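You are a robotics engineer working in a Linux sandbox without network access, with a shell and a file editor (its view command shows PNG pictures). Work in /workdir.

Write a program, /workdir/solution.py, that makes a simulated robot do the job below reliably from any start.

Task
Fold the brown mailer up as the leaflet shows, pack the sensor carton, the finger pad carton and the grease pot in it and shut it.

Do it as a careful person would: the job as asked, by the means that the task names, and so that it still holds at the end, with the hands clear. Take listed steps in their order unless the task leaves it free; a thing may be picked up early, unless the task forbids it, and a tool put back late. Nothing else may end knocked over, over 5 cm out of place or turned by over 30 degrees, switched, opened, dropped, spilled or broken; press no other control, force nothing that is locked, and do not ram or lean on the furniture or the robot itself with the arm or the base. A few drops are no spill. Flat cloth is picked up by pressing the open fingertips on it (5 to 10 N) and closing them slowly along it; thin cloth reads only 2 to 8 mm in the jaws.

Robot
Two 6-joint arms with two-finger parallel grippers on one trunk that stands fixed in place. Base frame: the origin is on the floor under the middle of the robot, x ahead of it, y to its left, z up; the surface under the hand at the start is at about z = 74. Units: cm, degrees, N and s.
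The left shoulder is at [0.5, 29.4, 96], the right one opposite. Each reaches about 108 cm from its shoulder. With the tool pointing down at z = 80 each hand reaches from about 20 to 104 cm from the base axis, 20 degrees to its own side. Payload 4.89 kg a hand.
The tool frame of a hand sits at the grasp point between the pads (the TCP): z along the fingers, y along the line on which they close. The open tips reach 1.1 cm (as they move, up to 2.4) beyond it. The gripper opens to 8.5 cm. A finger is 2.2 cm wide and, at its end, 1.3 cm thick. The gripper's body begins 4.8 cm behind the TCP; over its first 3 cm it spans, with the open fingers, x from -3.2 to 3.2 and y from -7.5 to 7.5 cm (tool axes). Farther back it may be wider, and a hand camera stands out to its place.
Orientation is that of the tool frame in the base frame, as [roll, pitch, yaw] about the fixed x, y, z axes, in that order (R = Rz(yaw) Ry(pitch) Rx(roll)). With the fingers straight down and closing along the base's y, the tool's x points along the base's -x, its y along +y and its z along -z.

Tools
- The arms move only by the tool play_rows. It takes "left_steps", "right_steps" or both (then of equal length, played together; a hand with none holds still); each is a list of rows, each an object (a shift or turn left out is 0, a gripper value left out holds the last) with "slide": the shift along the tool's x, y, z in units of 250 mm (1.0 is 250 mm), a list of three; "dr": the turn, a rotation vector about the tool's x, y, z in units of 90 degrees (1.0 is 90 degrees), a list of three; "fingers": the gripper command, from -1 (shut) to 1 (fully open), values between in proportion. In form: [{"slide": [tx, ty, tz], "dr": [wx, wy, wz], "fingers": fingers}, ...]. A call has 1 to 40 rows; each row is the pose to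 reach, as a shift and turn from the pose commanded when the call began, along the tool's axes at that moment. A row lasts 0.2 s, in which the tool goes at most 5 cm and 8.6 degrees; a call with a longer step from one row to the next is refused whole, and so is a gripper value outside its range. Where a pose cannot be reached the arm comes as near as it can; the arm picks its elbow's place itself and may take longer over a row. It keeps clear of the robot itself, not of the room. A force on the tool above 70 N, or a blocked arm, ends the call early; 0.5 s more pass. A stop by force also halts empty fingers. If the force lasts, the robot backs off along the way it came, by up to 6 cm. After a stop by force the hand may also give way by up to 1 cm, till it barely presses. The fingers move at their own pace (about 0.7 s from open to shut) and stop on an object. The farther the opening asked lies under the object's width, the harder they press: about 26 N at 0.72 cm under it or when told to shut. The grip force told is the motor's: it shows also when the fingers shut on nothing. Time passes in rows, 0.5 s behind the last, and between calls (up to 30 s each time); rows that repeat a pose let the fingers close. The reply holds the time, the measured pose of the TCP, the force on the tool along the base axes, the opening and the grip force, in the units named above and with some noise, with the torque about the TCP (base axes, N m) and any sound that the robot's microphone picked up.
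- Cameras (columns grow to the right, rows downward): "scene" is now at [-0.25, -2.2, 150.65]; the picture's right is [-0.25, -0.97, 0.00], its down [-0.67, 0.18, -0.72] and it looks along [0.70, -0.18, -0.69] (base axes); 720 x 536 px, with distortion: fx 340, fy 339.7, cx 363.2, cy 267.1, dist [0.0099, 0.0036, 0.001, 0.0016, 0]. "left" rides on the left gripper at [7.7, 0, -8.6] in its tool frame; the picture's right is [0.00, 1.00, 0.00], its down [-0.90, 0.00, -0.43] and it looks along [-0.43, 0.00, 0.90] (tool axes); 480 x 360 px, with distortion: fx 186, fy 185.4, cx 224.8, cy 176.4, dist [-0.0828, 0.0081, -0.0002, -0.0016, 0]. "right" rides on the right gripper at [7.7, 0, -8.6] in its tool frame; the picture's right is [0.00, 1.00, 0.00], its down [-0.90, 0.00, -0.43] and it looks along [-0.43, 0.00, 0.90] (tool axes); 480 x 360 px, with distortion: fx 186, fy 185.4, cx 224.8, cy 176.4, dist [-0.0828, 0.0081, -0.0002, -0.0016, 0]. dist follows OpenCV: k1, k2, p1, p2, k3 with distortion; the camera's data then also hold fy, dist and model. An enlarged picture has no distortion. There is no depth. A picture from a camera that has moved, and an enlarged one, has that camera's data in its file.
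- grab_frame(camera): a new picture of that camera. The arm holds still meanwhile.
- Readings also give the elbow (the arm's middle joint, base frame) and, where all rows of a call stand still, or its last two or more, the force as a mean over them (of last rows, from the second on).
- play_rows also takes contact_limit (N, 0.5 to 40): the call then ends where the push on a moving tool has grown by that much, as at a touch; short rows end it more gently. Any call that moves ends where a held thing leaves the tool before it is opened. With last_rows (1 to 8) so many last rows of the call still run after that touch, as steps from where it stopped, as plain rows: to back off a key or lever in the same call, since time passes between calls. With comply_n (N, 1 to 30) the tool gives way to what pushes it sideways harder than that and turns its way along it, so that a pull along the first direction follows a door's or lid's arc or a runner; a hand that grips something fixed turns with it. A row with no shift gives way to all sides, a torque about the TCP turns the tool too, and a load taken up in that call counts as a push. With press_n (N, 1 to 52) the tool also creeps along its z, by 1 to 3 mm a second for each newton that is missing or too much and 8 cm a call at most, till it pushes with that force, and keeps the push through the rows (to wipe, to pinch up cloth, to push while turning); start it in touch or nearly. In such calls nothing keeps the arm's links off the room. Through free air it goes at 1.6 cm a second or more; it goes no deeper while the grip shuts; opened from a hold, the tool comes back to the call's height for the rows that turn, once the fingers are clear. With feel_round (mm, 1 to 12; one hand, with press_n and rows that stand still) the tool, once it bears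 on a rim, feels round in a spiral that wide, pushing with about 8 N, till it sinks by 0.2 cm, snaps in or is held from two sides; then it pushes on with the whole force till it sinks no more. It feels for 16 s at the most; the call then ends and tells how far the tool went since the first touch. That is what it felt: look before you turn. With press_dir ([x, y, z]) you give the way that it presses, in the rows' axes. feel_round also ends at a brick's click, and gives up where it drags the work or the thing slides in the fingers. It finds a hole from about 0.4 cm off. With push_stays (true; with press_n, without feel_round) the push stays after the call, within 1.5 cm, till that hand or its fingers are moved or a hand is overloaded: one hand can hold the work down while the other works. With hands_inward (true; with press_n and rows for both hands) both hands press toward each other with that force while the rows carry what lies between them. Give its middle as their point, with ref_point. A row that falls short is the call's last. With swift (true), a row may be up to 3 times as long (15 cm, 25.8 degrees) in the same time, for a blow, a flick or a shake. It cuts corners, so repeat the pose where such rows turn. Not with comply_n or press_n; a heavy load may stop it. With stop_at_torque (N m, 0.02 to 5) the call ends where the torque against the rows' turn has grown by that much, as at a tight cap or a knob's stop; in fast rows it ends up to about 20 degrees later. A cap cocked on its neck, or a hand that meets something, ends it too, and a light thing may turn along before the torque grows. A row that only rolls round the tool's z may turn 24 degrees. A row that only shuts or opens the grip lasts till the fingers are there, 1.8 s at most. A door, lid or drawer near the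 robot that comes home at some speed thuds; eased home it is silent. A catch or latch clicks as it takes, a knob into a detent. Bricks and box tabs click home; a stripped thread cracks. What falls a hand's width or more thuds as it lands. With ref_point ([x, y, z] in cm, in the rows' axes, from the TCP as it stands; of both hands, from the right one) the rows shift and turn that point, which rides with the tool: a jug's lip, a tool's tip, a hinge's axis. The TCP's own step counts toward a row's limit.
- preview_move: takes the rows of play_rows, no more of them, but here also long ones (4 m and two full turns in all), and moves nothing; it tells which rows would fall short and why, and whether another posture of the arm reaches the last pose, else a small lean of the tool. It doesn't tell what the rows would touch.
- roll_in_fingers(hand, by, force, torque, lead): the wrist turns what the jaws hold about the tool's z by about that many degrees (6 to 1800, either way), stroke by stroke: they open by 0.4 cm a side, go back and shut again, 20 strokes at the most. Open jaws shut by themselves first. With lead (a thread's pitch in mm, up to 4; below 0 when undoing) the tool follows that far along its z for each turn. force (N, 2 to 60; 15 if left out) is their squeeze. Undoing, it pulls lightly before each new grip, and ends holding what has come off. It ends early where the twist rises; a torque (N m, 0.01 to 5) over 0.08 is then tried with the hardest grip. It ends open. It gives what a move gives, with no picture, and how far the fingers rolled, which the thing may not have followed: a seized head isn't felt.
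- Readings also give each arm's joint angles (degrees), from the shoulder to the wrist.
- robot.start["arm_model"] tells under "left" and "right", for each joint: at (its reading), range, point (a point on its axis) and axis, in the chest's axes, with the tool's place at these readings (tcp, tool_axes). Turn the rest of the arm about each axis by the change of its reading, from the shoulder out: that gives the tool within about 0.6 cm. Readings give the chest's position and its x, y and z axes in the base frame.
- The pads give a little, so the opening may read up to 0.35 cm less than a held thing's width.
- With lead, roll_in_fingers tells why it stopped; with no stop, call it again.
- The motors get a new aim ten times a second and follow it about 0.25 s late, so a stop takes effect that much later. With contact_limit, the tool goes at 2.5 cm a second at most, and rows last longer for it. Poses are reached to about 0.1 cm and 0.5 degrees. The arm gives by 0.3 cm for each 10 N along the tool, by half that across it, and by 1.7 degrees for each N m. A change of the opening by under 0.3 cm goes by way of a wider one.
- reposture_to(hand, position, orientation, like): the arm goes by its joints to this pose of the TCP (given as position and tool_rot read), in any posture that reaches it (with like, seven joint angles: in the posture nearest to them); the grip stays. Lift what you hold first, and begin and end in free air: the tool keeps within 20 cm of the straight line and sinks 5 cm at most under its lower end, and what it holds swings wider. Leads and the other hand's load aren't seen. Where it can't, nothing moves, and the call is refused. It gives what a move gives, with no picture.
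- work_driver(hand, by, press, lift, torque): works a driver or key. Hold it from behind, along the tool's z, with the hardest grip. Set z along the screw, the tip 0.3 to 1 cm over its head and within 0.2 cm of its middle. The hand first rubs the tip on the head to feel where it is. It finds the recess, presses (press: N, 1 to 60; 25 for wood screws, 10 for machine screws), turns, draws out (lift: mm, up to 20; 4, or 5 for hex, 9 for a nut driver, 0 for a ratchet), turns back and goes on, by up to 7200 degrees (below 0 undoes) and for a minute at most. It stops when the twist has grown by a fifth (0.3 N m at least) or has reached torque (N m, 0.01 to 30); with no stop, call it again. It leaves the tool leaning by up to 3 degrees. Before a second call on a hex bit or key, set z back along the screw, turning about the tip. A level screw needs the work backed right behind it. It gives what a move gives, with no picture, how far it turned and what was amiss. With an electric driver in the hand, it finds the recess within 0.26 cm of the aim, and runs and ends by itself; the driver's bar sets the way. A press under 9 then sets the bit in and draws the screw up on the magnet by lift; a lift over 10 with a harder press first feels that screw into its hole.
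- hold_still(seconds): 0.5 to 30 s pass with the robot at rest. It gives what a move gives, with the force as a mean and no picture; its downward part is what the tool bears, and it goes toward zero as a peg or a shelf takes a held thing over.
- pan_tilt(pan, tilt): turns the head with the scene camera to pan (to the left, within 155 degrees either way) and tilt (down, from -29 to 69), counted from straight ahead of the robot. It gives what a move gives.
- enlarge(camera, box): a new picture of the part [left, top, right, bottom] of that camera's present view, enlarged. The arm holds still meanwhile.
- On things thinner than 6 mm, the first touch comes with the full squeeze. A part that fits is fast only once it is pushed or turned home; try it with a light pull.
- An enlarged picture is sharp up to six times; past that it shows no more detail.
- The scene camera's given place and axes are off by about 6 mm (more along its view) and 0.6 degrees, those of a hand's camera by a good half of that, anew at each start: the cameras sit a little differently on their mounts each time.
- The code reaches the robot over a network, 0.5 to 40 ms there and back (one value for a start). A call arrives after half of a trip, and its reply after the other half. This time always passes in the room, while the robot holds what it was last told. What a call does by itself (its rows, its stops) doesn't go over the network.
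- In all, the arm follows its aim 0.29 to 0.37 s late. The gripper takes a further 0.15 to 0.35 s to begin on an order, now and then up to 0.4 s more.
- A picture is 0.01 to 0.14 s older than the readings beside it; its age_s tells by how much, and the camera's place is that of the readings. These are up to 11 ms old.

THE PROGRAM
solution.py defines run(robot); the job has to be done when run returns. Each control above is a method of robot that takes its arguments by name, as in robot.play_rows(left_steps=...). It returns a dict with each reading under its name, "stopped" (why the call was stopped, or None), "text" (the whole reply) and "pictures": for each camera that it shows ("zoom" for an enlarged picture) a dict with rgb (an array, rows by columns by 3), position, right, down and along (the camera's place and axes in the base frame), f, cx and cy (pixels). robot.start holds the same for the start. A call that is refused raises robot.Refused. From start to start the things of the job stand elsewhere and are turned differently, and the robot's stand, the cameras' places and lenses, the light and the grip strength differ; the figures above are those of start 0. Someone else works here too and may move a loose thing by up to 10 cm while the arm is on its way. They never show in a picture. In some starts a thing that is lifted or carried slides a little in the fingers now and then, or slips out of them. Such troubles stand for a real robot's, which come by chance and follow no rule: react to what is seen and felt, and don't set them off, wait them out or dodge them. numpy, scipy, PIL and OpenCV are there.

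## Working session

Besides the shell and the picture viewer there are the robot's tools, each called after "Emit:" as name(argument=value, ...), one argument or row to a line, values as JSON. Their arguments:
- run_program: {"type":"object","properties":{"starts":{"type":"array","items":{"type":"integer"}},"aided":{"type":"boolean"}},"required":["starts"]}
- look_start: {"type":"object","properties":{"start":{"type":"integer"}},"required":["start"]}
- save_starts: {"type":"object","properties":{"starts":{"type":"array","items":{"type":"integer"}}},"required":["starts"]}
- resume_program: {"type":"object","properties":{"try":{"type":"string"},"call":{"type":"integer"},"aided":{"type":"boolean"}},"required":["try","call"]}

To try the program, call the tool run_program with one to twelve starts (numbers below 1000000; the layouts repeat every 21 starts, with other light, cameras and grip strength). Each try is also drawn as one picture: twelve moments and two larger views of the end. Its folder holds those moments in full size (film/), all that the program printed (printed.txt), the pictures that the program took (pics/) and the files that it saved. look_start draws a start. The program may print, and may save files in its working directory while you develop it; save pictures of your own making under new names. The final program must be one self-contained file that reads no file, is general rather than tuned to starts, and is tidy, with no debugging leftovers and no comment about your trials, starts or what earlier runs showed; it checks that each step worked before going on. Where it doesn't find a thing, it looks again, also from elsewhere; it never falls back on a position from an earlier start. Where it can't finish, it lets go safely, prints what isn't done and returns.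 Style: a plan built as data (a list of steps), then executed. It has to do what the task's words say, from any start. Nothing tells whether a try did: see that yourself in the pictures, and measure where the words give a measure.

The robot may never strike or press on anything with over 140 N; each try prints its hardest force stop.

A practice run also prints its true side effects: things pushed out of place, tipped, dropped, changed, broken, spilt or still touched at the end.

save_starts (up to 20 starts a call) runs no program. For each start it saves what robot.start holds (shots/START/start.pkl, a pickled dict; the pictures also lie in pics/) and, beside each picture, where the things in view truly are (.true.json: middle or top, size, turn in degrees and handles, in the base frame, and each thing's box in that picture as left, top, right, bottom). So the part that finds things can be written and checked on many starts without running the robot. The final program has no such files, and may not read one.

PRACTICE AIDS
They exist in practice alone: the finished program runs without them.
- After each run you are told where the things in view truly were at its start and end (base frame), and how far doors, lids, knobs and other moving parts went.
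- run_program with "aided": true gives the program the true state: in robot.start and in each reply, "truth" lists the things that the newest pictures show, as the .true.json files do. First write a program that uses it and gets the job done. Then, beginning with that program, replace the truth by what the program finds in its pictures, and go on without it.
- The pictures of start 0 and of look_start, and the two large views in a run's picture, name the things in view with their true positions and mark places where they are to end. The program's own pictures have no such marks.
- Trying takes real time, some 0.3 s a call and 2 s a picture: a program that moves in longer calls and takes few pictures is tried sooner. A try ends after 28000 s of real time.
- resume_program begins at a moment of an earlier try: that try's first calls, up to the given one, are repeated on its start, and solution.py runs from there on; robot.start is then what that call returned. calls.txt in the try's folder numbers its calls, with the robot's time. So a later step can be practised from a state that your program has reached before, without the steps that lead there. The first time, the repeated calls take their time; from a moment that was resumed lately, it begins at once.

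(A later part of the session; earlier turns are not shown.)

Emit:
run_program(
  starts=[191,200,206,203,201,174,175,177,178,181,183,184],
  aided=true,
)

```text
start 191: the program ran to its end; ended at 1106 s after 448 calls; force stops 0; side effects: none; picture: runs/053_start191/film.png
truly, at the start (base frame, cm): brown mailer middle [55.6, 56.0, 74.1], turned -136.0 degrees; sensor carton middle [47.3, 74.8, 75.1], turned 6.0 degrees; brown mailer inside top [55.9, 55.8, 74.2], turned -136.0 degrees; finger pad carton middle [59.7, 80.1, 75.0], turned 99.0 degrees; grease pot middle [47.0, 13.1, 75.2], turned -55.0 degrees; brown mailer right lid wing middle [58.9, 37.8, 74.1], turned to 0.0 degrees (shut 90.0, open 0.0); brown mailer left front ear middle [58.4, 69.1, 74.1], turned to -0.0 degrees (shut 90.0, open 0.0); brown mailer front wall middle [50.4, 61.6, 74.1], turned to 0.0 degrees (shut 90.0, open 0.0); brown mailer right back ear middle [52.8, 43.0, 74.1], turned to 0.0 degrees (shut 90.0, open 0.0)
truly, at the end (base frame, cm): brown mailer middle [49.4, 25.4, 74.1], turned -75.0 degrees; finger pad carton middle [48.2, 30.5, 75.2], turned 105.0 degrees; brown mailer left wall top middle [47.0, 34.0, 79.3], turned to 94.4 degrees (shut 90.0, open 0.0); brown mailer left outer wall middle [47.0, 34.2, 76.7], turned to 89.5 degrees (shut 90.0, open 0.0); brown mailer left lid wing middle [47.1, 33.3, 77.2], turned to 89.4 degrees (shut 90.0, open 0.0); brown mailer left inner wall middle [47.1, 33.7, 76.7], turned to 84.8 degrees (shut 90.0, open 0.0); brown mailer left front ear middle [44.1, 33.2, 76.6], turned to 89.4 degrees (shut 90.0, open 0.0); brown mailer lid middle [49.3, 25.4, 79.1], turned to 90.7 degrees (shut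 90.0, open 0.0); brown mailer back wall middle [54.2, 26.7, 76.7], turned to 91.5 degrees (shut 90.0, open 0.0); brown mailer tuck flap middle [44.6, 24.1, 76.6], turned to 88.7 degrees (shut 90.0, open 0.0); brown mailer front wall middle [44.3, 24.0, 76.7], turned to 87.5 degrees (shut 90.0, open 0.0); brown mailer right wall top middle [51.7, 16.8, 79.3], turned to 88.9 degrees (shut 90.0, open 0.0); brown mailer right lid wing middle [51.4, 17.4, 77.2], turned to 88.8 degrees (shut 90.0, open 0.0); brown mailer right inner wall middle [51.6, 17.1, 76.8], turned to 90.3 degrees (shut 90.0, open 0.0); brown mailer right back ear middle [54.4, 17.6, 76.5], turned to 89.5 degrees (shut 90.0, open 0.0); brown mailer right outer wall middle [51.7, 16.6, 76.7], turned to 89.5 degrees (shut 90.0, open 0.0)
truly, parts that move: brown mailer right lid wing turns from 90 (shut) to 0 (open) degrees: 0 at the start, 0 to 149.5 on the way, 88.8 at the end; brown mailer left front ear turns from 90 (shut) to 0 (open) degrees: -0 at the start, -60.4 to 157.5 on the way, 89.4 at the end; brown mailer front wall turns from 90 (shut) to 0 (open) degrees: 0 at the start, 0 to 157.8 on the way, 87.5 at the end; brown mailer right back ear turns from 90 (shut) to 0 (open) degrees: 0 at the start, -73.6 to 147.6 on the way, 89.5 at the end; brown mailer right outer wall turns from 90 (shut) to 0 (open) degrees: -0 at the start, -0.3 to 89.9 on the way, 89.5 at the end; brown mailer right wall top turns from 90 (shut) to 0 (open) degrees: -0 at the start, -0 to 104.4 on the way, 88.9 at the end; brown mailer right front ear turns from 90 (shut) to 0 (open) degrees: -0 at the start, -60.4 to 161 on the way, 89.4 at the end; brown mailer right inner wall turns from 90 (shut) to 0 (open) degrees: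 -0 at the start, -36.7 to 101.9 on the way, 90.3 at the end
Trying to raise the back wall: the back wall is not seen where it should stand.
Trying to raise the back wall: the back wall is not seen where it should stand.
The mailer is folded, packed and shut.

start 200: the program ran to its end; ended at 1065 s after 423 calls; force stops 0; side effects: none; picture: runs/053_start200/film.png
truly, at the start (base frame, cm): brown mailer middle [60.6, 52.3, 74.1], turned 95.0 degrees; sensor carton middle [54.8, 79.3, 75.1], turned 178.0 degrees; brown mailer inside top [60.2, 52.2, 74.2], turned 95.0 degrees; finger pad carton middle [44.1, 76.5, 75.0], turned -173.0 degrees; grease pot middle [56.7, 16.7, 75.2], turned 169.0 degrees; brown mailer right lid wing middle [44.4, 61.2, 74.1], turned to 0.0 degrees (shut 90.0, open 0.0); brown mailer right inner wall middle [59.3, 69.5, 74.1], turned to -0.0 degrees (shut 90.0, open 0.0); brown mailer right back ear middle [52.3, 62.7, 74.1], turned to 0.0 degrees (shut 90.0, open 0.0); brown mailer left inner wall middle [62.0, 35.0, 74.1], turned to -0.0 degrees (shut 90.0, open 0.0); brown mailer right wall top middle [59.5, 66.7, 74.1], turned to -0.0 degrees (shut 90.0, open 0.0); brown mailer right outer wall middle [59.7, 63.9, 74.1], turned to -0.0 degrees (shut 90.0, open 0.0); brown mailer left wall top middle [61.8, 37.8, 74.1], turned to -0.0 degrees (shut 90.0, open 0.0); brown mailer left lid wing middle [46.1, 40.9, 74.1], turned to 0.0 degrees (shut 90.0, open 0.0); brown mailer left back ear middle [54.0, 40.6, 74.1], turned to 0.0 degrees (shut 90.0, open 0.0)
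truly, at the end (base frame, cm): brown mailer middle [45.7, 28.5, 74.1], turned -81.0 degrees; sensor carton middle [47.1, 23.7, 75.3], turned 99.0 degrees; brown mailer left wall top middle [44.3, 37.2, 79.3], turned to 91.1 degrees (shut 90.0, open 0.0); brown mailer left lid wing middle [44.3, 36.6, 77.2], turned to 88.8 degrees (shut 90.0, open 0.0); brown mailer left outer wall middle [44.3, 37.5, 76.7], turned to 89.5 degrees (shut 90.0, open 0.0); brown mailer left inner wall middle [44.4, 36.9, 76.8], turned to 88.1 degrees (shut 90.0, open 0.0); brown mailer left front ear middle [41.4, 36.8, 76.6], turned to 89.4 degrees (shut 90.0, open 0.0); brown mailer lid middle [45.7, 28.5, 79.1], turned to 90.8 degrees (shut 90.0, open 0.0); brown mailer back wall middle [50.7, 29.2, 76.7], turned to 91.5 degrees (shut 90.0, open 0.0); brown mailer tuck flap middle [40.8, 27.7, 76.6], turned to 88.7 degrees (shut 90.0, open 0.0); brown mailer front wall middle [40.6, 27.7, 76.7], turned to 89.0 degrees (shut 90.0, open 0.0); brown mailer right wall top middle [47.1, 19.7, 79.3], turned to 88.8 degrees (shut 90.0, open 0.0); brown mailer right lid wing middle [46.9, 20.3, 77.2], turned to 88.8 degrees (shut 90.0, open 0.0); brown mailer right inner wall middle [47.1, 20.0, 76.8], turned to 90.4 degrees (shut 90.0, open 0.0); brown mailer right back ear middle [49.9, 20.2, 76.5], turned to 89.5 degrees (shut 90.0, open 0.0); brown mailer right outer wall middle [47.1, 19.5, 76.7], turned to 89.5 degrees (shut 90.0, open 0.0)
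truly, parts that move: brown mailer right lid wing turns from 90 (shut) to 0 (open) degrees: 0 at the start, 0 to 148.5 on the way, 88.8 at the end; brown mailer right inner wall turns from 90 (shut) to 0 (open) degrees: -0 at the start, -38.1 to 105 on the way, 90.4 at the end; brown mailer right back ear turns from 90 (shut) to 0 (open) degrees: 0 at the start, -59.6 to 154.3 on the way, 89.5 at the end; brown mailer left inner wall turns from 90 (shut) to 0 (open) degrees: -0 at the start, -40.5 to 96.1 on the way, 88.1 at the end; brown mailer right wall top turns from 90 (shut) to 0 (open) degrees: -0 at the start, -0 to 99.3 on the way, 88.8 at the end; brown mailer right outer wall turns from 90 (shut) to 0 (open) degrees: -0 at the start, -0.3 to 90.5 on the way, 89.5 at the end; brown mailer left wall top turns from 90 (shut) to 0 (open) degrees: -0 at the start, -0.5 to 101.7 on the way, 91.1 at the end; brown mailer left lid wing turns from 90 (shut) to 0 (open) degrees: 0 at the start, 0 to 149.8 on the way, 88.8 at the end
Trying to raise the back wall: the back wall is not seen where it should stand.
The mailer is folded, packed and shut.

start 206: the program ran to its end; ended at 1037 s after 411 calls; force stops 0; side effects: none; picture: runs/053_start206/film.png
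truly, at the start (base frame, cm): brown mailer middle [49.6, 45.9, 74.1], turned 27.0 degrees; sensor carton middle [47.1, 81.9, 75.1], turned -106.0 degrees; brown mailer inside top [49.5, 46.3, 74.2], turned 27.0 degrees; finger pad carton middle [60.7, 73.9, 75.0], turned 139.0 degrees; grease pot middle [40.0, 24.4, 75.2], turned -58.0 degrees; brown mailer tuck flap middle [39.5, 66.1, 74.1], turned to -0.0 degrees (shut 90.0, open 0.0); brown mailer lid middle [42.8, 59.6, 74.1], turned to -0.0 degrees (shut 90.0, open 0.0); brown mailer left lid wing middle [33.6, 55.1, 74.1], turned to 0.0 degrees (shut 90.0, open 0.0); brown mailer right lid wing middle [51.8, 64.3, 74.1], turned to 0.0 degrees (shut 90.0, open 0.0); brown mailer back wall middle [46.2, 52.8, 74.1], turned to -0.0 degrees (shut 90.0, open 0.0); brown mailer left back ear middle [36.4, 47.7, 74.1], turned to 0.0 degrees (shut 90.0, open 0.0); brown mailer right back ear middle [56.1, 57.6, 74.1], turned to 0.0 degrees (shut 90.0, open 0.0); brown mailer left front ear middle [43.2, 34.2, 74.1], turned to -0.0 degrees (shut 90.0, open 0.0)
truly, at the end (base frame, cm): brown mailer middle [48.6, 27.4, 74.1], turned -78.0 degrees; finger pad carton middle [47.8, 32.8, 75.2], turned 102.0 degrees; brown mailer left wall top middle [46.7, 36.0, 79.3], turned to 89.7 degrees (shut 90.0, open 0.0); brown mailer left lid wing middle [46.7, 35.4, 77.3], turned to 88.8 degrees (shut 90.0, open 0.0); brown mailer left outer wall middle [46.6, 36.3, 76.7], turned to 89.5 degrees (shut 90.0, open 0.0); brown mailer left inner wall middle [46.7, 35.8, 76.8], turned to 89.5 degrees (shut 90.0, open 0.0); brown mailer left front ear middle [43.8, 35.4, 76.6], turned to 89.4 degrees (shut 90.0, open 0.0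); brown mailer lid middle [48.5, 27.4, 79.2], turned to 89.9 degrees (shut 90.0, open 0.0); brown mailer back wall middle [53.5, 28.4, 76.7], turned to 91.5 degrees (shut 90.0, open 0.0); brown mailer tuck flap middle [43.7, 26.3, 76.8], turned to 89.7 degrees (shut 90.0, open 0.0); brown mailer front wall middle [43.5, 26.3, 76.7], turned to 88.9 degrees (shut 90.0, open 0.0); brown mailer right wall top middle [50.5, 18.7, 79.3], turned to 93.9 degrees (shut 90.0, open 0.0); brown mailer right lid wing middle [50.2, 19.2, 77.3], turned to 88.8 degrees (shut 90.0, open 0.0); brown mailer right inner wall middle [50.4, 19.0, 76.7], turned to 85.3 degrees (shut 90.0, open 0.0); brown mailer right back ear middle [53.2, 19.3, 76.5], turned to 89.5 degrees (shut 90.0, open 0.0); brown mailer right outer wall middle [50.5, 18.5, 76.7], turned to 89.5 degrees (shut 90.0, open 0.0)
truly, parts that move: brown mailer tuck flap turns from 90 (shut) to 0 (open) degrees: -0 at the start, -60.6 to 138.8 on the way, 89.7 at the end; brown mailer lid turns from 90 (shut) to 0 (open) degrees: -0 at the start, -69.2 to 109.5 on the way, 89.9 at the end; brown mailer left lid wing turns from 90 (shut) to 0 (open) degrees: 0 at the start, 0 to 149.8 on the way, 88.8 at the end; brown mailer right lid wing turns from 90 (shut) to 0 (open) degrees: 0 at the start, 0 to 149.3 on the way, 88.8 at the end; brown mailer back wall turns from 90 (shut) to 0 (open) degrees: -0 at the start, -0 to 158.8 on the way, 91.5 at the end; brown mailer left back ear turns from 90 (shut) to 0 (open) degrees: 0 at the start, -35 to 156 on the way, 89.5 at the end; brown mailer right back ear turns from 90 (shut) to 0 (open) degrees: 0 at the start, -64 to 157.6 on the way, 89.5 at the end; brown mailer left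 front ear turns from 90 (shut) to 0 (open) degrees: -0 at the start, -58.9 to 152.8 on the way, 89.4 at the end
Trying to raise the back wall: the back wall is not seen where it should stand.
The mailer is folded, packed and shut.

start 203: the program ran to its end; ended at 1008 s after 415 calls; force stops 0; side effects: none; picture: runs/053_start203/film.png
truly, at the start (base frame, cm): brown mailer middle [50.6, 44.7, 74.1], turned -107.0 degrees; sensor carton middle [64.1, 62.1, 75.1], turned 71.0 degrees; brown mailer inside top [50.9, 44.6, 74.2], turned -107.0 degrees; finger pad carton middle [40.8, 73.7, 75.0], turned 44.0 degrees; grease pot middle [60.9, 19.1, 75.2], turned 0.0 degrees; brown mailer front wall middle [43.2, 47.0, 74.1], turned to 0.0 degrees (shut 90.0, open 0.0); brown mailer right front ear middle [40.1, 36.4, 74.1], turned to -0.0 degrees (shut 90.0, open 0.0); brown mailer left front ear middle [46.6, 57.5, 74.1], turned to -0.0 degrees (shut 90.0, open 0.0); brown mailer right outer wall middle [47.1, 33.5, 74.1], turned to -0.0 degrees (shut 90.0, open 0.0); brown mailer right inner wall middle [45.5, 28.2, 74.1], turned to -0.0 degrees (shut 90.0, open 0.0); brown mailer right wall top middle [46.3, 30.8, 74.1], turned to -0.0 degrees (shut 90.0, open 0.0); brown mailer left outer wall middle [54.0, 55.9, 74.1], turned to 0.0 degrees (shut 90.0, open 0.0); brown mailer back wall middle [57.9, 42.5, 74.1], turned to 0.0 degrees (shut 90.0, open 0.0); brown mailer left wall top middle [54.8, 58.6, 74.1], turned to -0.0 degrees (shut 90.0, open 0.0); brown mailer right back ear middle [54.5, 32.0, 74.1], turned to 0.0 degrees (shut 90.0, open 0.0); brown mailer left inner wall middle [55.6, 61.3, 74.1], turned to -0.0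 degrees (shut 90.0, open 0.0)
truly, at the end (base frame, cm): brown mailer middle [46.4, 30.1, 74.1], turned -71.0 degrees; brown mailer left wall top middle [43.6, 38.5, 79.3], turned to 94.8 degrees (shut 90.0, open 0.0); brown mailer left lid wing middle [43.6, 37.9, 77.3], turned to 88.8 degrees (shut 90.0, open 0.0); brown mailer left outer wall middle [43.5, 38.7, 76.7], turned to 89.5 degrees (shut 90.0, open 0.0); brown mailer left inner wall middle [43.7, 38.2, 76.7], turned to 84.4 degrees (shut 90.0, open 0.0); brown mailer left front ear middle [40.8, 37.5, 76.6], turned to 89.4 degrees (shut 90.0, open 0.0); brown mailer lid middle [46.4, 30.0, 79.2], turned to 89.5 degrees (shut 90.0, open 0.0); brown mailer back wall middle [51.2, 31.7, 76.7], turned to 91.5 degrees (shut 90.0, open 0.0); brown mailer tuck flap middle [41.7, 28.5, 76.8], turned to 90.1 degrees (shut 90.0, open 0.0); brown mailer front wall middle [41.5, 28.4, 76.7], turned to 88.9 degrees (shut 90.0, open 0.0); brown mailer right wall top middle [49.3, 21.6, 79.3], turned to 88.8 degrees (shut 90.0, open 0.0); brown mailer right lid wing middle [48.9, 22.2, 77.3], turned to 88.8 degrees (shut 90.0, open 0.0); brown mailer right inner wall middle [49.2, 21.9, 76.8], turned to 90.4 degrees (shut 90.0, open 0.0); brown mailer right outer wall middle [49.3, 21.4, 76.7], turned to 89.5 degrees (shut 90.0, open 0.0); brown mailer right front ear middle [46.5, 20.7, 76.6], turned to 89.4 degrees (shut 90.0, open 0.0); mailer leaflet middle [84.5, 36.3, 87.3], turned -99.0 degrees
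truly, parts that move: brown mailer front wall turns from 90 (shut) to 0 (open) degrees: 0 at the start, 0 to 157.6 on the way, 88.9 at the end; brown mailer right front ear turns from 90 (shut) to 0 (open) degrees: -0 at the start, -59.8 to 157 on the way, 89.4 at the end; brown mailer left front ear turns from 90 (shut) to 0 (open) degrees: -0 at the start, -59.8 to 156.2 on the way, 89.4 at the end; brown mailer right outer wall turns from 90 (shut) to 0 (open) degrees: -0 at the start, -0.3 to 90.4 on the way, 89.5 at the end; brown mailer right inner wall turns from 90 (shut) to 0 (open) degrees: -0 at the start, -42.7 to 104.6 on the way, 90.4 at the end; brown mailer right wall top turns from 90 (shut) to 0 (open) degrees: -0 at the start, -0 to 99.4 on the way, 88.8 at the end; brown mailer left outer wall turns from 90 (shut) to 0 (open) degrees: 0 at the start, -0.3 to 90.5 on the way, 89.5 at the end; brown mailer back wall turns from 90 (shut) to 0 (open) degrees: 0 at the start, 0 to 158.9 on the way, 91.5 at the end
Trying to raise the back wall: the back wall is not seen where it should stand.
The mailer is folded, packed and shut.

start 201: the program ran to its end; ended at 1026 s after 429 calls; force stops 0; side effects: none; picture: runs/053_start201/film.png
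truly, at the start (base frame, cm): brown mailer middle [64.6, 37.9, 74.1], turned -114.0 degrees; sensor carton middle [54.9, 72.5, 75.1], turned 137.0 degrees; brown mailer inside top [65.0, 37.7, 74.2], turned -114.0 degrees; finger pad carton middle [81.7, 70.7, 75.0], turned -57.0 degrees; grease pot middle [69.2, 6.8, 75.2], turned -130.0 degrees; brown mailer front wall middle [57.6, 41.1, 74.1], turned to 0.0 degrees (shut 90.0, open 0.0); brown mailer left front ear middle [62.3, 51.1, 74.1], turned to -0.0 degrees (shut 90.0, open 0.0); brown mailer right front ear middle [53.2, 30.9, 74.1], turned to -0.0 degrees (shut 90.0, open 0.0); brown mailer right inner wall middle [57.5, 22.1, 74.1], turned to -0.0 degrees (shut 90.0, open 0.0); brown mailer left outer wall middle [69.4, 48.5, 74.1], turned to -0.0 degrees (shut 90.0, open 0.0); brown mailer right outer wall middle [59.8, 27.2, 74.1], turned to -0.0 degrees (shut 90.0, open 0.0); brown mailer right wall top middle [58.6, 24.7, 74.1], turned to -0.0 degrees (shut 90.0, open 0.0); brown mailer left wall top middle [70.6, 51.1, 74.1], turned to -0.0 degrees (shut 90.0, open 0.0); brown mailer right back ear middle [66.9, 24.7, 74.1], turned to 0.0 degrees (shut 90.0, open 0.0); brown mailer left inner wall middle [71.7, 53.6, 74.1], turned to -0.0 degrees (shut 90.0, open 0.0); brown mailer right lid wing middle [74.5, 22.3, 74.1], turned to 0.0 degrees (shut 90.0, open 0.0)
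truly, at the end (base frame, cm): brown mailer middle [60.5, 26.2, 74.1], turned -76.0 degrees; brown mailer left wall top middle [58.4, 34.8, 79.3], turned to 91.3 degrees (shut 90.0, open 0.0); brown mailer left front ear middle [55.5, 34.1, 76.6], turned to 89.4 degrees (shut 90.0, open 0.0); brown mailer left lid wing middle [58.4, 34.2, 77.2], turned to 89.2 degrees (shut 90.0, open 0.0); brown mailer left outer wall middle [58.3, 35.0, 76.7], turned to 89.5 degrees (shut 90.0, open 0.0); brown mailer left inner wall middle [58.4, 34.5, 76.8], turned to 87.9 degrees (shut 90.0, open 0.0); brown mailer lid middle [60.5, 26.2, 79.2], turned to 90.1 degrees (shut 90.0, open 0.0); brown mailer tuck flap middle [55.7, 25.0, 76.7], turned to 89.4 degrees (shut 90.0, open 0.0); brown mailer front wall middle [55.6, 24.9, 76.7], turned to 89.0 degrees (shut 90.0, open 0.0); brown mailer back wall middle [65.4, 27.4, 76.7], turned to 91.5 degrees (shut 90.0, open 0.0); brown mailer right wall top middle [62.7, 17.6, 79.3], turned to 88.9 degrees (shut 90.0, open 0.0); brown mailer right lid wing middle [62.5, 18.1, 77.2], turned to 88.8 degrees (shut 90.0, open 0.0); brown mailer right front ear middle [59.9, 16.9, 76.6], turned to 89.4 degrees (shut 90.0, open 0.0)
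truly, parts that move: brown mailer front wall turns from 90 (shut) to 0 (open) degrees: 0 at the start, 0 to 157.6 on the way, 89 at the end; brown mailer left front ear turns from 90 (shut) to 0 (open) degrees: -0 at the start, -59.8 to 160.3 on the way, 89.4 at the end; brown mailer right front ear turns from 90 (shut) to 0 (open) degrees: -0 at the start, -59.8 to 156.4 on the way, 89.4 at the end; brown mailer right inner wall turns from 90 (shut) to 0 (open) degrees: -0 at the start, -42.6 to 105.8 on the way, 90.3 at the end; brown mailer left outer wall turns from 90 (shut) to 0 (open) degrees: -0 at the start, -0.3 to 89.9 on the way, 89.5 at the end; brown mailer right outer wall turns from 90 (shut) to 0 (open) degrees: -0 at the start, -0.3 to 90.3 on the way, 89.5 at the end; brown mailer right wall top turns from 90 (shut) to 0 (open) degrees: -0 at the start, -0 to 103.4 on the way, 88.9 at the end; brown mailer left wall top turns from 90 (shut) to 0 (open) degrees: -0 at the start, -0 to 107.1 on the way, 91.3 at the end
Trying to raise the back wall: the back wall is not seen where it should stand.
Trying to raise the back wall: the back wall is not seen where it should stand.
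The mailer is folded, packed and shut.

start 174: the program ran to its end; ended at 1080 s after 455 calls; force stops 0; side effects: none; picture: runs/053_start174/film.png
truly, at the start (base frame, cm): brown mailer middle [72.5, -5.3, 74.1], turned 172.0 degrees; sensor carton middle [95.1, 15.4, 75.1], turned 89.0 degrees; brown mailer inside top [72.4, -5.7, 74.2], turned 172.0 degrees; finger pad carton middle [99.5, -0.2, 75.0], turned 82.0 degrees; grease pot middle [52.8, -28.8, 75.2], turned 169.0 degrees; brown mailer tuck flap middle [69.4, -27.7, 74.1], turned to -0.0 degrees (shut 90.0, open 0.0); brown mailer lid middle [70.4, -20.5, 74.1], turned to -0.0 degrees (shut 90.0, open 0.0); brown mailer right lid wing middle [60.3, -19.2, 74.1], turned to 0.0 degrees (shut 90.0, open 0.0); brown mailer left lid wing middle [80.4, -22.0, 74.1], turned to 0.0 degrees (shut 90.0, open 0.0); brown mailer back wall middle [71.4, -13.0, 74.1], turned to -0.0 degrees (shut 90.0, open 0.0); brown mailer right back ear middle [60.5, -11.3, 74.1], turned to 0.0 degrees (shut 90.0, open 0.0); brown mailer right front ear middle [62.6, 3.7, 74.1], turned to -0.0 degrees (shut 90.0, open 0.0); brown mailer right inner wall middle [55.4, -2.9, 74.1], turned to -0.0 degrees (shut 90.0, open 0.0); brown mailer left back ear middle [82.4, -14.3, 74.1], turned to 0.0 degrees (shut 90.0, open 0.0); brown mailer right wall top middle [58.1, -3.3, 74.1], turned to -0.0 degrees (shut 90.0, open 0.0); brown mailer right outer wall middle [60.9, -3.7, 74.1], turned to -0.0 degrees (shut 90.0, open 0.0)
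truly, at the end (base frame, cm): brown mailer middle [62.2, -14.3, 74.1], turned -103.0 degrees; shallow arm cover middle [70.0, 62.9, 76.3], turned -135.0 degrees; brown mailer right wall top middle [60.1, -22.9, 79.3], turned to 90.2 degrees (shut 90.0, open 0.0); brown mailer right outer wall middle [60.1, -23.1, 76.7], turned to 89.5 degrees (shut 90.0, open 0.0); brown mailer right lid wing middle [60.1, -22.2, 77.4], turned to 91.0 degrees (shut 90.0, open 0.0); brown mailer right inner wall middle [60.2, -22.6, 76.8], turned to 89.0 degrees (shut 90.0, open 0.0)
truly, parts that move: brown mailer tuck flap turns from 90 (shut) to 0 (open) degrees: -0 at the start, -54.9 to 138.1 on the way, 90.6 at the end; brown mailer lid turns from 90 (shut) to 0 (open) degrees: -0 at the start, -62.7 to 90.1 on the way, 88.9 at the end; brown mailer right lid wing turns from 90 (shut) to 0 (open) degrees: 0 at the start, 0 to 153.6 on the way, 91 at the end; brown mailer left lid wing turns from 90 (shut) to 0 (open) degrees: 0 at the start, 0 to 143.5 on the way, 88.7 at the end; brown mailer back wall turns from 90 (shut) to 0 (open) degrees: -0 at the start, -0 to 153.6 on the way, 91.5 at the end; brown mailer right back ear turns from 90 (shut) to 0 (open) degrees: 0 at the start, -21.8 to 153.6 on the way, 89.5 at the end; brown mailer right front ear turns from 90 (shut) to 0 (open) degrees: -0 at the start, -54.7 to 161.5 on the way, 89.4 at the end; brown mailer right inner wall turns from 90 (shut) to 0 (open) degrees: -0 at the start, -44.5 to 95.3 on the way, 89 at the end
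Trying to raise the back wall: the back wall is not seen where it should stand.
The mailer is folded, packed and shut.

start 175: the program ran to its end; ended at 1121 s after 462 calls; force stops 0; side effects: none; picture: runs/053_start175/film.png
truly, at the start (base frame, cm): brown mailer middle [67.8, -19.6, 74.1], turned 39.0 degrees; sensor carton middle [88.9, 19.5, 75.1], turned 142.0 degrees; brown mailer inside top [67.6, -19.3, 74.2], turned 39.0 degrees; finger pad carton middle [101.7, 0.3, 75.0], turned -11.0 degrees; grease pot middle [49.0, -34.5, 75.2], turned -168.0 degrees; brown mailer left inner wall middle [54.5, -30.6, 74.1], turned to -0.0 degrees (shut 90.0, open 0.0); brown mailer left wall top middle [56.6, -28.8, 74.1], turned to -0.0 degrees (shut 90.0, open 0.0); brown mailer left front ear middle [64.1, -32.4, 74.1], turned to -0.0 degrees (shut 90.0, open 0.0); brown mailer left outer wall middle [58.8, -27.0, 74.1], turned to -0.0 degrees (shut 90.0, open 0.0); brown mailer left back ear middle [54.5, -20.8, 74.1], turned to 0.0 degrees (shut 90.0, open 0.0); brown mailer right lid wing middle [65.9, -1.2, 74.1], turned to 0.0 degrees (shut 90.0, open 0.0); brown mailer front wall middle [72.7, -25.5, 74.1], turned to 0.0 degrees (shut 90.0, open 0.0); brown mailer left lid wing middle [50.2, -14.1, 74.1], turned to 0.0 degrees (shut 90.0, open 0.0); brown mailer tuck flap middle [53.6, -2.1, 74.1], turned to -0.0 degrees (shut 90.0, open 0.0); brown mailer back wall middle [63.0, -13.6, 74.1], turned to -0.0 degrees (shut 90.0, open 0.0); brown mailer lid middle [58.2, -7.8, 74.1], turned to -0.0 degrees (shut 90.0, open 0.0)
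truly, at the end (base frame, cm): brown mailer middle [60.0, -19.9, 74.1], turned -102.0 degrees; brown mailer right wall top middle [58.2, -28.5, 79.3], turned to 90.1 degrees (shut 90.0, open 0.0); brown mailer right outer wall middle [58.1, -28.8, 76.7], turned to 89.5 degrees (shut 90.0, open 0.0); brown mailer right lid wing middle [58.2, -27.9, 77.3], turned to 88.8 degrees (shut 90.0, open 0.0); brown mailer right inner wall middle [58.2, -28.3, 76.8], turned to 89.1 degrees (shut 90.0, open 0.0); shallow arm cover middle [70.0, 62.9, 76.3], turned -135.0 degrees; brown mailer lid middle [60.0, -19.9, 79.2], turned to 90.1 degrees (shut 90.0, open 0.0); brown mailer tuck flap middle [55.2, -18.8, 76.7], turned to 89.5 degrees (shut 90.0, open 0.0); brown mailer front wall middle [55.0, -18.8, 76.7], turned to 89.0 degrees (shut 90.0, open 0.0); brown mailer back wall middle [65.0, -20.9, 76.7], turned to 91.4 degrees (shut 90.0, open 0.0)
truly, parts that move: brown mailer left inner wall turns from 90 (shut) to 0 (open) degrees: -0 at the start, -44.4 to 105.2 on the way, 88.2 at the end; brown mailer left wall top turns from 90 (shut) to 0 (open) degrees: -0 at the start, -0 to 101.7 on the way, 91 at the end; brown mailer left front ear turns from 90 (shut) to 0 (open) degrees: -0 at the start, -55 to 166.3 on the way, 89.5 at the end; brown mailer left outer wall turns from 90 (shut) to 0 (open) degrees: -0 at the start, -0.3 to 90.2 on the way, 89.5 at the end; brown mailer left back ear turns from 90 (shut) to 0 (open) degrees: 0 at the start, -46.9 to 150.7 on the way, 89.5 at the end; brown mailer right lid wing turns from 90 (shut) to 0 (open) degrees: 0 at the start, 0 to 149.7 on the way, 88.8 at the end; brown mailer front wall turns from 90 (shut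) to 0 (open) degrees: 0 at the start, 0 to 156.3 on the way, 89 at the end; brown mailer left lid wing turns from 90 (shut) to 0 (open) degrees: 0 at the start, 0 to 147.6 on the way, 88.8 at the end
Trying to raise the back wall: the back wall is not seen where it should stand.
Trying to shut the lid: the lid has caught on something.
The mailer is folded, packed and shut.

start 177: the program ran to its end; ended at 1102 s after 450 calls; force stops 0; side effects: none; picture: runs/053_start177/film.png
truly, at the start (base frame, cm): brown mailer middle [73.3, -17.4, 74.1], turned 21.0 degrees; sensor carton middle [86.5, 16.4, 75.1], turned 131.0 degrees; brown mailer inside top [73.2, -17.0, 74.2], turned 21.0 degrees; finger pad carton middle [94.0, 11.0, 75.0], turned -41.0 degrees; grease pot middle [58.9, -35.7, 75.2], turned 52.0 degrees; brown mailer left inner wall middle [57.2, -23.7, 74.1], turned to -0.0 degrees (shut 90.0, open 0.0); brown mailer left wall top middle [59.8, -22.7, 74.1], turned to -0.0 degrees (shut 90.0, open 0.0); brown mailer tuck flap middle [65.1, 3.6, 74.1], turned to -0.0 degrees (shut 90.0, open 0.0); brown mailer left front ear middle [65.8, -28.4, 74.1], turned to -0.0 degrees (shut 90.0, open 0.0); brown mailer left outer wall middle [62.4, -21.6, 74.1], turned to -0.0 degrees (shut 90.0, open 0.0); brown mailer left lid wing middle [58.2, -6.7, 74.1], turned to 0.0 degrees (shut 90.0, open 0.0); brown mailer left back ear middle [60.3, -14.4, 74.1], turned to 0.0 degrees (shut 90.0, open 0.0); brown mailer lid middle [67.7, -3.1, 74.1], turned to -0.0 degrees (shut 90.0, open 0.0); brown mailer front wall middle [76.1, -24.5, 74.1], turned to 0.0 degrees (shut 90.0, open 0.0); brown mailer right lid wing middle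 [77.2, 0.7, 74.1], turned to 0.0 degrees (shut 90.0, open 0.0); brown mailer back wall middle [70.5, -10.2, 74.1], turned to -0.0 degrees (shut 90.0, open 0.0)
truly, at the end (base frame, cm): brown mailer middle [59.6, -18.8, 74.1], turned -103.0 degrees; brown mailer right wall top middle [57.6, -27.4, 79.3], turned to 88.3 degrees (shut 90.0, open 0.0); brown mailer right outer wall middle [57.5, -27.7, 76.7], turned to 89.5 degrees (shut 90.0, open 0.0); brown mailer right lid wing middle [57.6, -26.9, 77.2], turned to 88.8 degrees (shut 90.0, open 0.0); brown mailer right inner wall middle [57.6, -27.2, 76.8], turned to 90.9 degrees (shut 90.0, open 0.0); shallow arm cover middle [70.0, 62.9, 76.3], turned -135.0 degrees; brown mailer lid middle [59.6, -18.8, 79.1], turned to 90.7 degrees (shut 90.0, open 0.0); brown mailer front wall middle [54.5, -17.6, 76.7], turned to 86.5 degrees (shut 90.0, open 0.0); brown mailer tuck flap middle [54.8, -17.7, 76.6], turned to 88.8 degrees (shut 90.0, open 0.0); brown mailer back wall middle [64.5, -20.0, 76.7], turned to 91.5 degrees (shut 90.0, open 0.0)
truly, parts that move: brown mailer left inner wall turns from 90 (shut) to 0 (open) degrees: -0 at the start, -55 to 102.5 on the way, 90.1 at the end; brown mailer left wall top turns from 90 (shut) to 0 (open) degrees: -0 at the start, -0.1 to 106.7 on the way, 89.1 at the end; brown mailer tuck flap turns from 90 (shut) to 0 (open) degrees: -0 at the start, -64.2 to 138.4 on the way, 88.8 at the end; brown mailer left front ear turns from 90 (shut) to 0 (open) degrees: -0 at the start, -63.9 to 168.2 on the way, 89.4 at the end; brown mailer left outer wall turns from 90 (shut) to 0 (open) degrees: -0 at the start, -0.2 to 90.5 on the way, 89.5 at the end; brown mailer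 left lid wing turns from 90 (shut) to 0 (open) degrees: 0 at the start, 0 to 146.4 on the way, 88.8 at the end; brown mailer left back ear turns from 90 (shut) to 0 (open) degrees: 0 at the start, -50.1 to 149.9 on the way, 89.5 at the end; brown mailer lid turns from 90 (shut) to 0 (open) degrees: -0 at the start, -63.8 to 113.7 on the way, 90.7 at the end
The grease pot has slipped from the fingers.
Trying to raise the back wall: the back wall is not seen where it should stand.
The mailer is folded, packed and shut.

start 178: the program ran to its end; ended at 1005 s after 417 calls; force stops 0; side effects: none; picture: runs/053_start178/film.png
truly, at the start (base frame, cm): brown mailer middle [66.2, -15.5, 74.1], turned -122.0 degrees; sensor carton middle [94.8, -1.1, 75.1], turned -81.0 degrees; brown mailer inside top [66.5, -15.7, 74.2], turned -122.0 degrees; finger pad carton middle [87.6, 19.1, 75.0], turned 163.0 degrees; grease pot middle [69.8, -39.7, 75.2], turned -21.0 degrees; brown mailer right inner wall middle [57.0, -30.2, 74.1], turned to -0.0 degrees (shut 90.0, open 0.0); brown mailer right wall top middle [58.5, -27.8, 74.1], turned to -0.0 degrees (shut 90.0, open 0.0); brown mailer right outer wall middle [60.0, -25.4, 74.1], turned to -0.0 degrees (shut 90.0, open 0.0); brown mailer right back ear middle [66.7, -28.9, 74.1], turned to 0.0 degrees (shut 90.0, open 0.0); brown mailer right lid wing middle [73.9, -32.3, 74.1], turned to 0.0 degrees (shut 90.0, open 0.0); brown mailer right front ear middle [53.9, -20.9, 74.1], turned to -0.0 degrees (shut 90.0, open 0.0); brown mailer left front ear middle [65.6, -2.2, 74.1], turned to -0.0 degrees (shut 90.0, open 0.0); brown mailer front wall middle [59.7, -11.5, 74.1], turned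 to 0.0 degrees (shut 90.0, open 0.0); brown mailer left inner wall middle [75.3, -0.9, 74.1], turned to -0.0 degrees (shut 90.0, open 0.0); brown mailer left wall top middle [73.9, -3.2, 74.1], turned to -0.0 degrees (shut 90.0, open 0.0); brown mailer left outer wall middle [72.4, -5.6, 74.1], turned to -0.0 degrees (shut 90.0, open 0.0)
truly, at the end (base frame, cm): brown mailer middle [57.5, -21.9, 74.1], turned -100.0 degrees; brown mailer right wall top middle [56.0, -30.7, 79.3], turned to 93.0 degrees (shut 90.0, open 0.0); brown mailer right outer wall middle [55.9, -30.9, 76.7], turned to 89.5 degrees (shut 90.0, open 0.0); brown mailer right lid wing middle [56.0, -30.1, 77.2], turned to 88.9 degrees (shut 90.0, open 0.0); brown mailer right inner wall middle [56.0, -30.4, 76.7], turned to 86.2 degrees (shut 90.0, open 0.0); shallow arm cover middle [66.5, 59.4, 76.3], turned -135.0 degrees; brown mailer lid middle [57.4, -21.9, 79.1], turned to 90.8 degrees (shut 90.0, open 0.0); brown mailer front wall middle [52.4, -21.1, 76.7], turned to 89.0 degrees (shut 90.0, open 0.0); brown mailer tuck flap middle [52.6, -21.1, 76.6], turned to 88.7 degrees (shut 90.0, open 0.0); brown mailer back wall middle [62.4, -22.8, 76.7], turned to 91.5 degrees (shut 90.0, open 0.0); masking tape middle [74.5, -69.8, 75.2], turned -135.0 degrees
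truly, parts that move: brown mailer right inner wall turns from 90 (shut) to 0 (open) degrees: -0 at the start, -51.1 to 105.1 on the way, 86.2 at the end; brown mailer right wall top turns from 90 (shut) to 0 (open) degrees: -0 at the start, -0 to 114 on the way, 93 at the end; brown mailer right outer wall turns from 90 (shut) to 0 (open) degrees: -0 at the start, -0.3 to 90.4 on the way, 89.5 at the end; brown mailer right back ear turns from 90 (shut) to 0 (open) degrees: 0 at the start, -28.6 to 154 on the way, 89.5 at the end; brown mailer right lid wing turns from 90 (shut) to 0 (open) degrees: 0 at the start, 0 to 150.1 on the way, 88.9 at the end; brown mailer right front ear turns from 90 (shut) to 0 (open) degrees: -0 at the start, -58 to 157 on the way, 89.4 at the end; brown mailer left front ear turns from 90 (shut) to 0 (open) degrees: -0 at the start, -58 to 160.1 on the way, 89.4 at the end; brown mailer front wall turns from 90 (shut) to 0 (open) degrees: 0 at the start, 0 to 157.1 on the way, 89 at the end
Trying to raise the back wall: the back wall is not seen where it should stand.
The mailer is folded, packed and shut.

start 181: the program ran to its end; ended at 1091 s after 443 calls; force stops 0; side effects: none; picture: runs/053_start181/film.png
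truly, at the start (base frame, cm): brown mailer middle [77.7, -16.5, 74.1], turned 70.0 degrees; sensor carton middle [84.3, 7.8, 75.1], turned -88.0 degrees; brown mailer inside top [77.4, -16.4, 74.2], turned 70.0 degrees; finger pad carton middle [96.0, 10.7, 75.0], turned 144.0 degrees; grease pot middle [51.8, -25.1, 75.2], turned -15.0 degrees; brown mailer left inner wall middle [71.9, -32.8, 74.1], turned to -0.0 degrees (shut 90.0, open 0.0); brown mailer left wall top middle [72.8, -30.2, 74.1], turned to -0.0 degrees (shut 90.0, open 0.0); brown mailer left outer wall middle [73.8, -27.5, 74.1], turned to -0.0 degrees (shut 90.0, open 0.0); brown mailer left back ear middle [66.9, -24.3, 74.1], turned to 0.0 degrees (shut 90.0, open 0.0); brown mailer left lid wing middle [59.8, -20.8, 74.1], turned to 0.0 degrees (shut 90.0, open 0.0); brown mailer left front ear middle [81.1, -29.5, 74.1], turned to -0.0 degrees (shut 90.0, open 0.0); brown mailer right lid wing middle [66.7, -1.7, 74.1], turned to 0.0 degrees (shut 90.0, open 0.0); brown mailer back wall middle [70.5, -13.9, 74.1], turned to -0.0 degrees (shut 90.0, open 0.0); brown mailer lid middle [63.3, -11.3, 74.1], turned to -0.0 degrees (shut 90.0, open 0.0); brown mailer right back ear middle [74.4, -3.6, 74.1], turned to 0.0 degrees (shut 90.0, open 0.0); brown mailer front wall middle [84.9, -19.1, 74.1], turned to 0.0 degrees (shut 90.0, open 0.0)
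truly, at the end (base frame, cm): brown mailer middle [61.9, -19.5, 74.1], turned -100.0 degrees; brown mailer right wall top middle [60.4, -28.3, 79.3], turned to 95.4 degrees (shut 90.0, open 0.0); brown mailer right outer wall middle [60.4, -28.5, 76.7], turned to 89.5 degrees (shut 90.0, open 0.0); brown mailer right lid wing middle [60.4, -27.7, 77.3], turned to 88.8 degrees (shut 90.0, open 0.0); brown mailer right inner wall middle [60.5, -28.0, 76.7], turned to 83.7 degrees (shut 90.0, open 0.0); shallow arm cover middle [70.0, 62.9, 76.3], turned -135.0 degrees; brown mailer lid middle [61.9, -19.5, 79.2], turned to 89.7 degrees (shut 90.0, open 0.0); brown mailer tuck flap middle [57.0, -18.7, 76.8], turned to 89.9 degrees (shut 90.0, open 0.0); brown mailer front wall middle [56.8, -18.6, 76.7], turned to 89.0 degrees (shut 90.0, open 0.0); brown mailer back wall middle [66.9, -20.3, 76.7], turned to 91.5 degrees (shut 90.0, open 0.0)
truly, parts that move: brown mailer left inner wall turns from 90 (shut) to 0 (open) degrees: -0 at the start, -31.9 to 98.3 on the way, 89.8 at the end; brown mailer left wall top turns from 90 (shut) to 0 (open) degrees: -0 at the start, -0 to 100 on the way, 89.4 at the end; brown mailer left outer wall turns from 90 (shut) to 0 (open) degrees: -0 at the start, -0.3 to 90.1 on the way, 89.5 at the end; brown mailer left back ear turns from 90 (shut) to 0 (open) degrees: 0 at the start, -58.9 to 152 on the way, 89.5 at the end; brown mailer left lid wing turns from 90 (shut) to 0 (open) degrees: 0 at the start, 0 to 145.5 on the way, 88.8 at the end; brown mailer left front ear turns from 90 (shut) to 0 (open) degrees: -0 at the start, -57.8 to 154.5 on the way, 89.4 at the end; brown mailer right lid wing turns from 90 (shut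) to 0 (open) degrees: 0 at the start, 0 to 149.6 on the way, 88.8 at the end; brown mailer back wall turns from 90 (shut) to 0 (open) degrees: -0 at the start, -0 to 157.4 on the way, 91.5 at the end
Trying to raise the back wall: the back wall is not seen where it should stand.
The mailer is folded, packed and shut.

start 183: the program ran to its end; ended at 1087 s after 451 calls; force stops 0; side effects: none; picture: runs/053_start183/film.png
truly, at the start (base frame, cm): brown mailer middle [82.4, -3.2, 74.1], turned 74.0 degrees; sensor carton middle [99.5, 22.4, 75.1], turned 119.0 degrees; brown mailer inside top [82.0, -3.1, 74.2], turned 74.0 degrees; finger pad carton middle [106.9, 17.7, 75.0], turned 13.0 degrees; grease pot middle [58.2, -19.6, 75.2], turned -6.0 degrees; brown mailer right lid wing middle [70.3, 10.8, 74.1], turned to 0.0 degrees (shut 90.0, open 0.0); brown mailer right back ear middle [78.2, 9.5, 74.1], turned to 0.0 degrees (shut 90.0, open 0.0); brown mailer tuck flap middle [60.7, 3.0, 74.1], turned to -0.0 degrees (shut 90.0, open 0.0); brown mailer left lid wing middle [64.7, -8.7, 74.1], turned to 0.0 degrees (shut 90.0, open 0.0); brown mailer lid middle [67.7, 1.0, 74.1], turned to -0.0 degrees (shut 90.0, open 0.0); brown mailer left back ear middle [72.1, -11.8, 74.1], turned to 0.0 degrees (shut 90.0, open 0.0); brown mailer right inner wall middle [87.1, 13.4, 74.1], turned to 0.0 degrees (shut 90.0, open 0.0); brown mailer left inner wall middle [77.6, -19.8, 74.1], turned to -0.0 degrees (shut 90.0, open 0.0); brown mailer right wall top middle [86.4, 10.8, 74.1], turned to 0.0 degrees (shut 90.0, open 0.0); brown mailer left wall top middle [78.4, -17.2, 74.1], turned to -0.0 degrees (shut 90.0, open 0.0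); brown mailer right outer wall middle [85.6, 8.0, 74.1], turned to -0.0 degrees (shut 90.0, open 0.0)
truly, at the end (base frame, cm): brown mailer middle [62.5, -18.0, 74.1], turned -101.0 degrees; brown mailer right wall top middle [60.8, -26.8, 79.3], turned to 89.3 degrees (shut 90.0, open 0.0); brown mailer right lid wing middle [60.6, -26.1, 78.1], turned to 88.5 degrees (shut 90.0, open 0.0); brown mailer right outer wall middle [60.8, -27.0, 76.7], turned to 89.5 degrees (shut 90.0, open 0.0); brown mailer right inner wall middle [60.9, -26.5, 76.8], turned to 89.9 degrees (shut 90.0, open 0.0); brown mailer lid middle [62.5, -18.0, 80.0], turned to 80.7 degrees (shut 90.0, open 0.0); brown mailer tuck flap middle [57.6, -17.1, 78.3], turned to 97.1 degrees (shut 90.0, open 0.0); brown mailer front wall middle [57.4, -17.1, 76.7], turned to 88.2 degrees (shut 90.0, open 0.0)
truly, parts that move: brown mailer right lid wing turns from 90 (shut) to 0 (open) degrees: 0 at the start, 0 to 147.7 on the way, 88.5 at the end; brown mailer right back ear turns from 90 (shut) to 0 (open) degrees: 0 at the start, -26 to 146.8 on the way, 89.5 at the end; brown mailer tuck flap turns from 90 (shut) to 0 (open) degrees: -0 at the start, -63.3 to 139 on the way, 97.1 at the end; brown mailer left lid wing turns from 90 (shut) to 0 (open) degrees: 0 at the start, 0 to 149.8 on the way, 88.5 at the end; brown mailer lid turns from 90 (shut) to 0 (open) degrees: -0 at the start, -64.2 to 109.9 on the way, 80.7 at the end; brown mailer left back ear turns from 90 (shut) to 0 (open) degrees: 0 at the start, -50.3 to 151.2 on the way, 89.5 at the end; brown mailer right inner wall turns from 90 (shut) to 0 (open) degrees: 0 at the start, -41.3 to 105.9 on the way, 89.9 at the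 end; brown mailer left inner wall turns from 90 (shut) to 0 (open) degrees: -0 at the start, -38.3 to 106.8 on the way, 90.9 at the end
Trying to raise the back wall: the back wall is not seen where it should stand.
The mailer is folded, packed and shut.

start 184: the program ran to its end; ended at 1054 s after 448 calls; force stops 0; side effects: none; picture: runs/053_start184/film.png
truly, at the start (base frame, cm): brown mailer middle [78.5, -18.4, 74.1], turned 18.0 degrees; sensor carton middle [105.7, 16.0, 75.1], turned 149.0 degrees; brown mailer inside top [78.4, -18.1, 74.2], turned 18.0 degrees; finger pad carton middle [89.1, 15.7, 75.0], turned -123.0 degrees; grease pot middle [57.1, -17.7, 75.2], turned -55.0 degrees; brown mailer left front ear middle [70.4, -29.1, 74.1], turned to -0.0 degrees (shut 90.0, open 0.0); brown mailer left inner wall middle [62.1, -23.9, 74.1], turned to -0.0 degrees (shut 90.0, open 0.0); brown mailer left wall top middle [64.7, -23.0, 74.1], turned to -0.0 degrees (shut 90.0, open 0.0); brown mailer left outer wall middle [67.4, -22.1, 74.1], turned to -0.0 degrees (shut 90.0, open 0.0); brown mailer tuck flap middle [71.4, 3.0, 74.1], turned to -0.0 degrees (shut 90.0, open 0.0); brown mailer front wall middle [80.9, -25.7, 74.1], turned to 0.0 degrees (shut 90.0, open 0.0); brown mailer left back ear middle [65.6, -14.8, 74.1], turned to 0.0 degrees (shut 90.0, open 0.0); brown mailer left lid wing middle [64.0, -7.0, 74.1], turned to 0.0 degrees (shut 90.0, open 0.0); brown mailer lid middle [73.7, -3.9, 74.1], turned to -0.0 degrees (shut 90.0, open 0.0); masking tape middle [81.5, -62.7, 75.2], turned -135.0 degrees; brown mailer back wall middle [76.1, -11.1, 74.1], turned to -0.0 degrees (shut 90.0, open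 0.0)
truly, at the end (base frame, cm): brown mailer middle [53.7, -23.8, 74.1], turned -102.0 degrees; brown mailer right wall top middle [51.9, -32.5, 79.3], turned to 96.1 degrees (shut 90.0, open 0.0); brown mailer right outer wall middle [51.8, -32.7, 76.7], turned to 89.5 degrees (shut 90.0, open 0.0); brown mailer right lid wing middle [51.9, -31.9, 77.2], turned to 88.8 degrees (shut 90.0, open 0.0); brown mailer right inner wall middle [51.9, -32.2, 76.7], turned to 83.1 degrees (shut 90.0, open 0.0); brown mailer lid middle [53.7, -23.8, 79.1], turned to 90.6 degrees (shut 90.0, open 0.0); brown mailer tuck flap middle [48.8, -22.8, 76.6], turned to 88.9 degrees (shut 90.0, open 0.0); brown mailer front wall middle [48.6, -22.8, 76.7], turned to 89.0 degrees (shut 90.0, open 0.0); brown mailer back wall middle [58.6, -24.8, 76.7], turned to 91.5 degrees (shut 90.0, open 0.0); shallow arm cover middle [73.5, 66.5, 76.3], turned -135.0 degrees; brown mailer left wall top middle [55.5, -15.1, 79.3], turned to 89.4 degrees (shut 90.0, open 0.0); brown mailer left lid wing middle [55.3, -15.7, 77.2], turned to 88.8 degrees (shut 90.0, open 0.0)
truly, parts that move: brown mailer left front ear turns from 90 (shut) to 0 (open) degrees: -0 at the start, -55.5 to 160 on the way, 89.4 at the end; brown mailer left inner wall turns from 90 (shut) to 0 (open) degrees: -0 at the start, -63.9 to 104.7 on the way, 89.8 at the end; brown mailer left wall top turns from 90 (shut) to 0 (open) degrees: -0 at the start, -0 to 129.6 on the way, 89.4 at the end; brown mailer left outer wall turns from 90 (shut) to 0 (open) degrees: -0 at the start, -0.3 to 90.5 on the way, 89.5 at the end; brown mailer tuck flap turns from 90 (shut) to 0 (open) degrees: -0 at the start, -62.2 to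 140.9 on the way, 88.9 at the end; brown mailer front wall turns from 90 (shut) to 0 (open) degrees: 0 at the start, 0 to 156.5 on the way, 89 at the end; brown mailer left back ear turns from 90 (shut) to 0 (open) degrees: 0 at the start, -53.3 to 144.1 on the way, 89.5 at the end; brown mailer left lid wing turns from 90 (shut) to 0 (open) degrees: 0 at the start, 0 to 149.7 on the way, 88.8 at the end
Trying to raise the back wall: the back wall is not seen where it should stand.
The mailer is folded, packed and shut.
```

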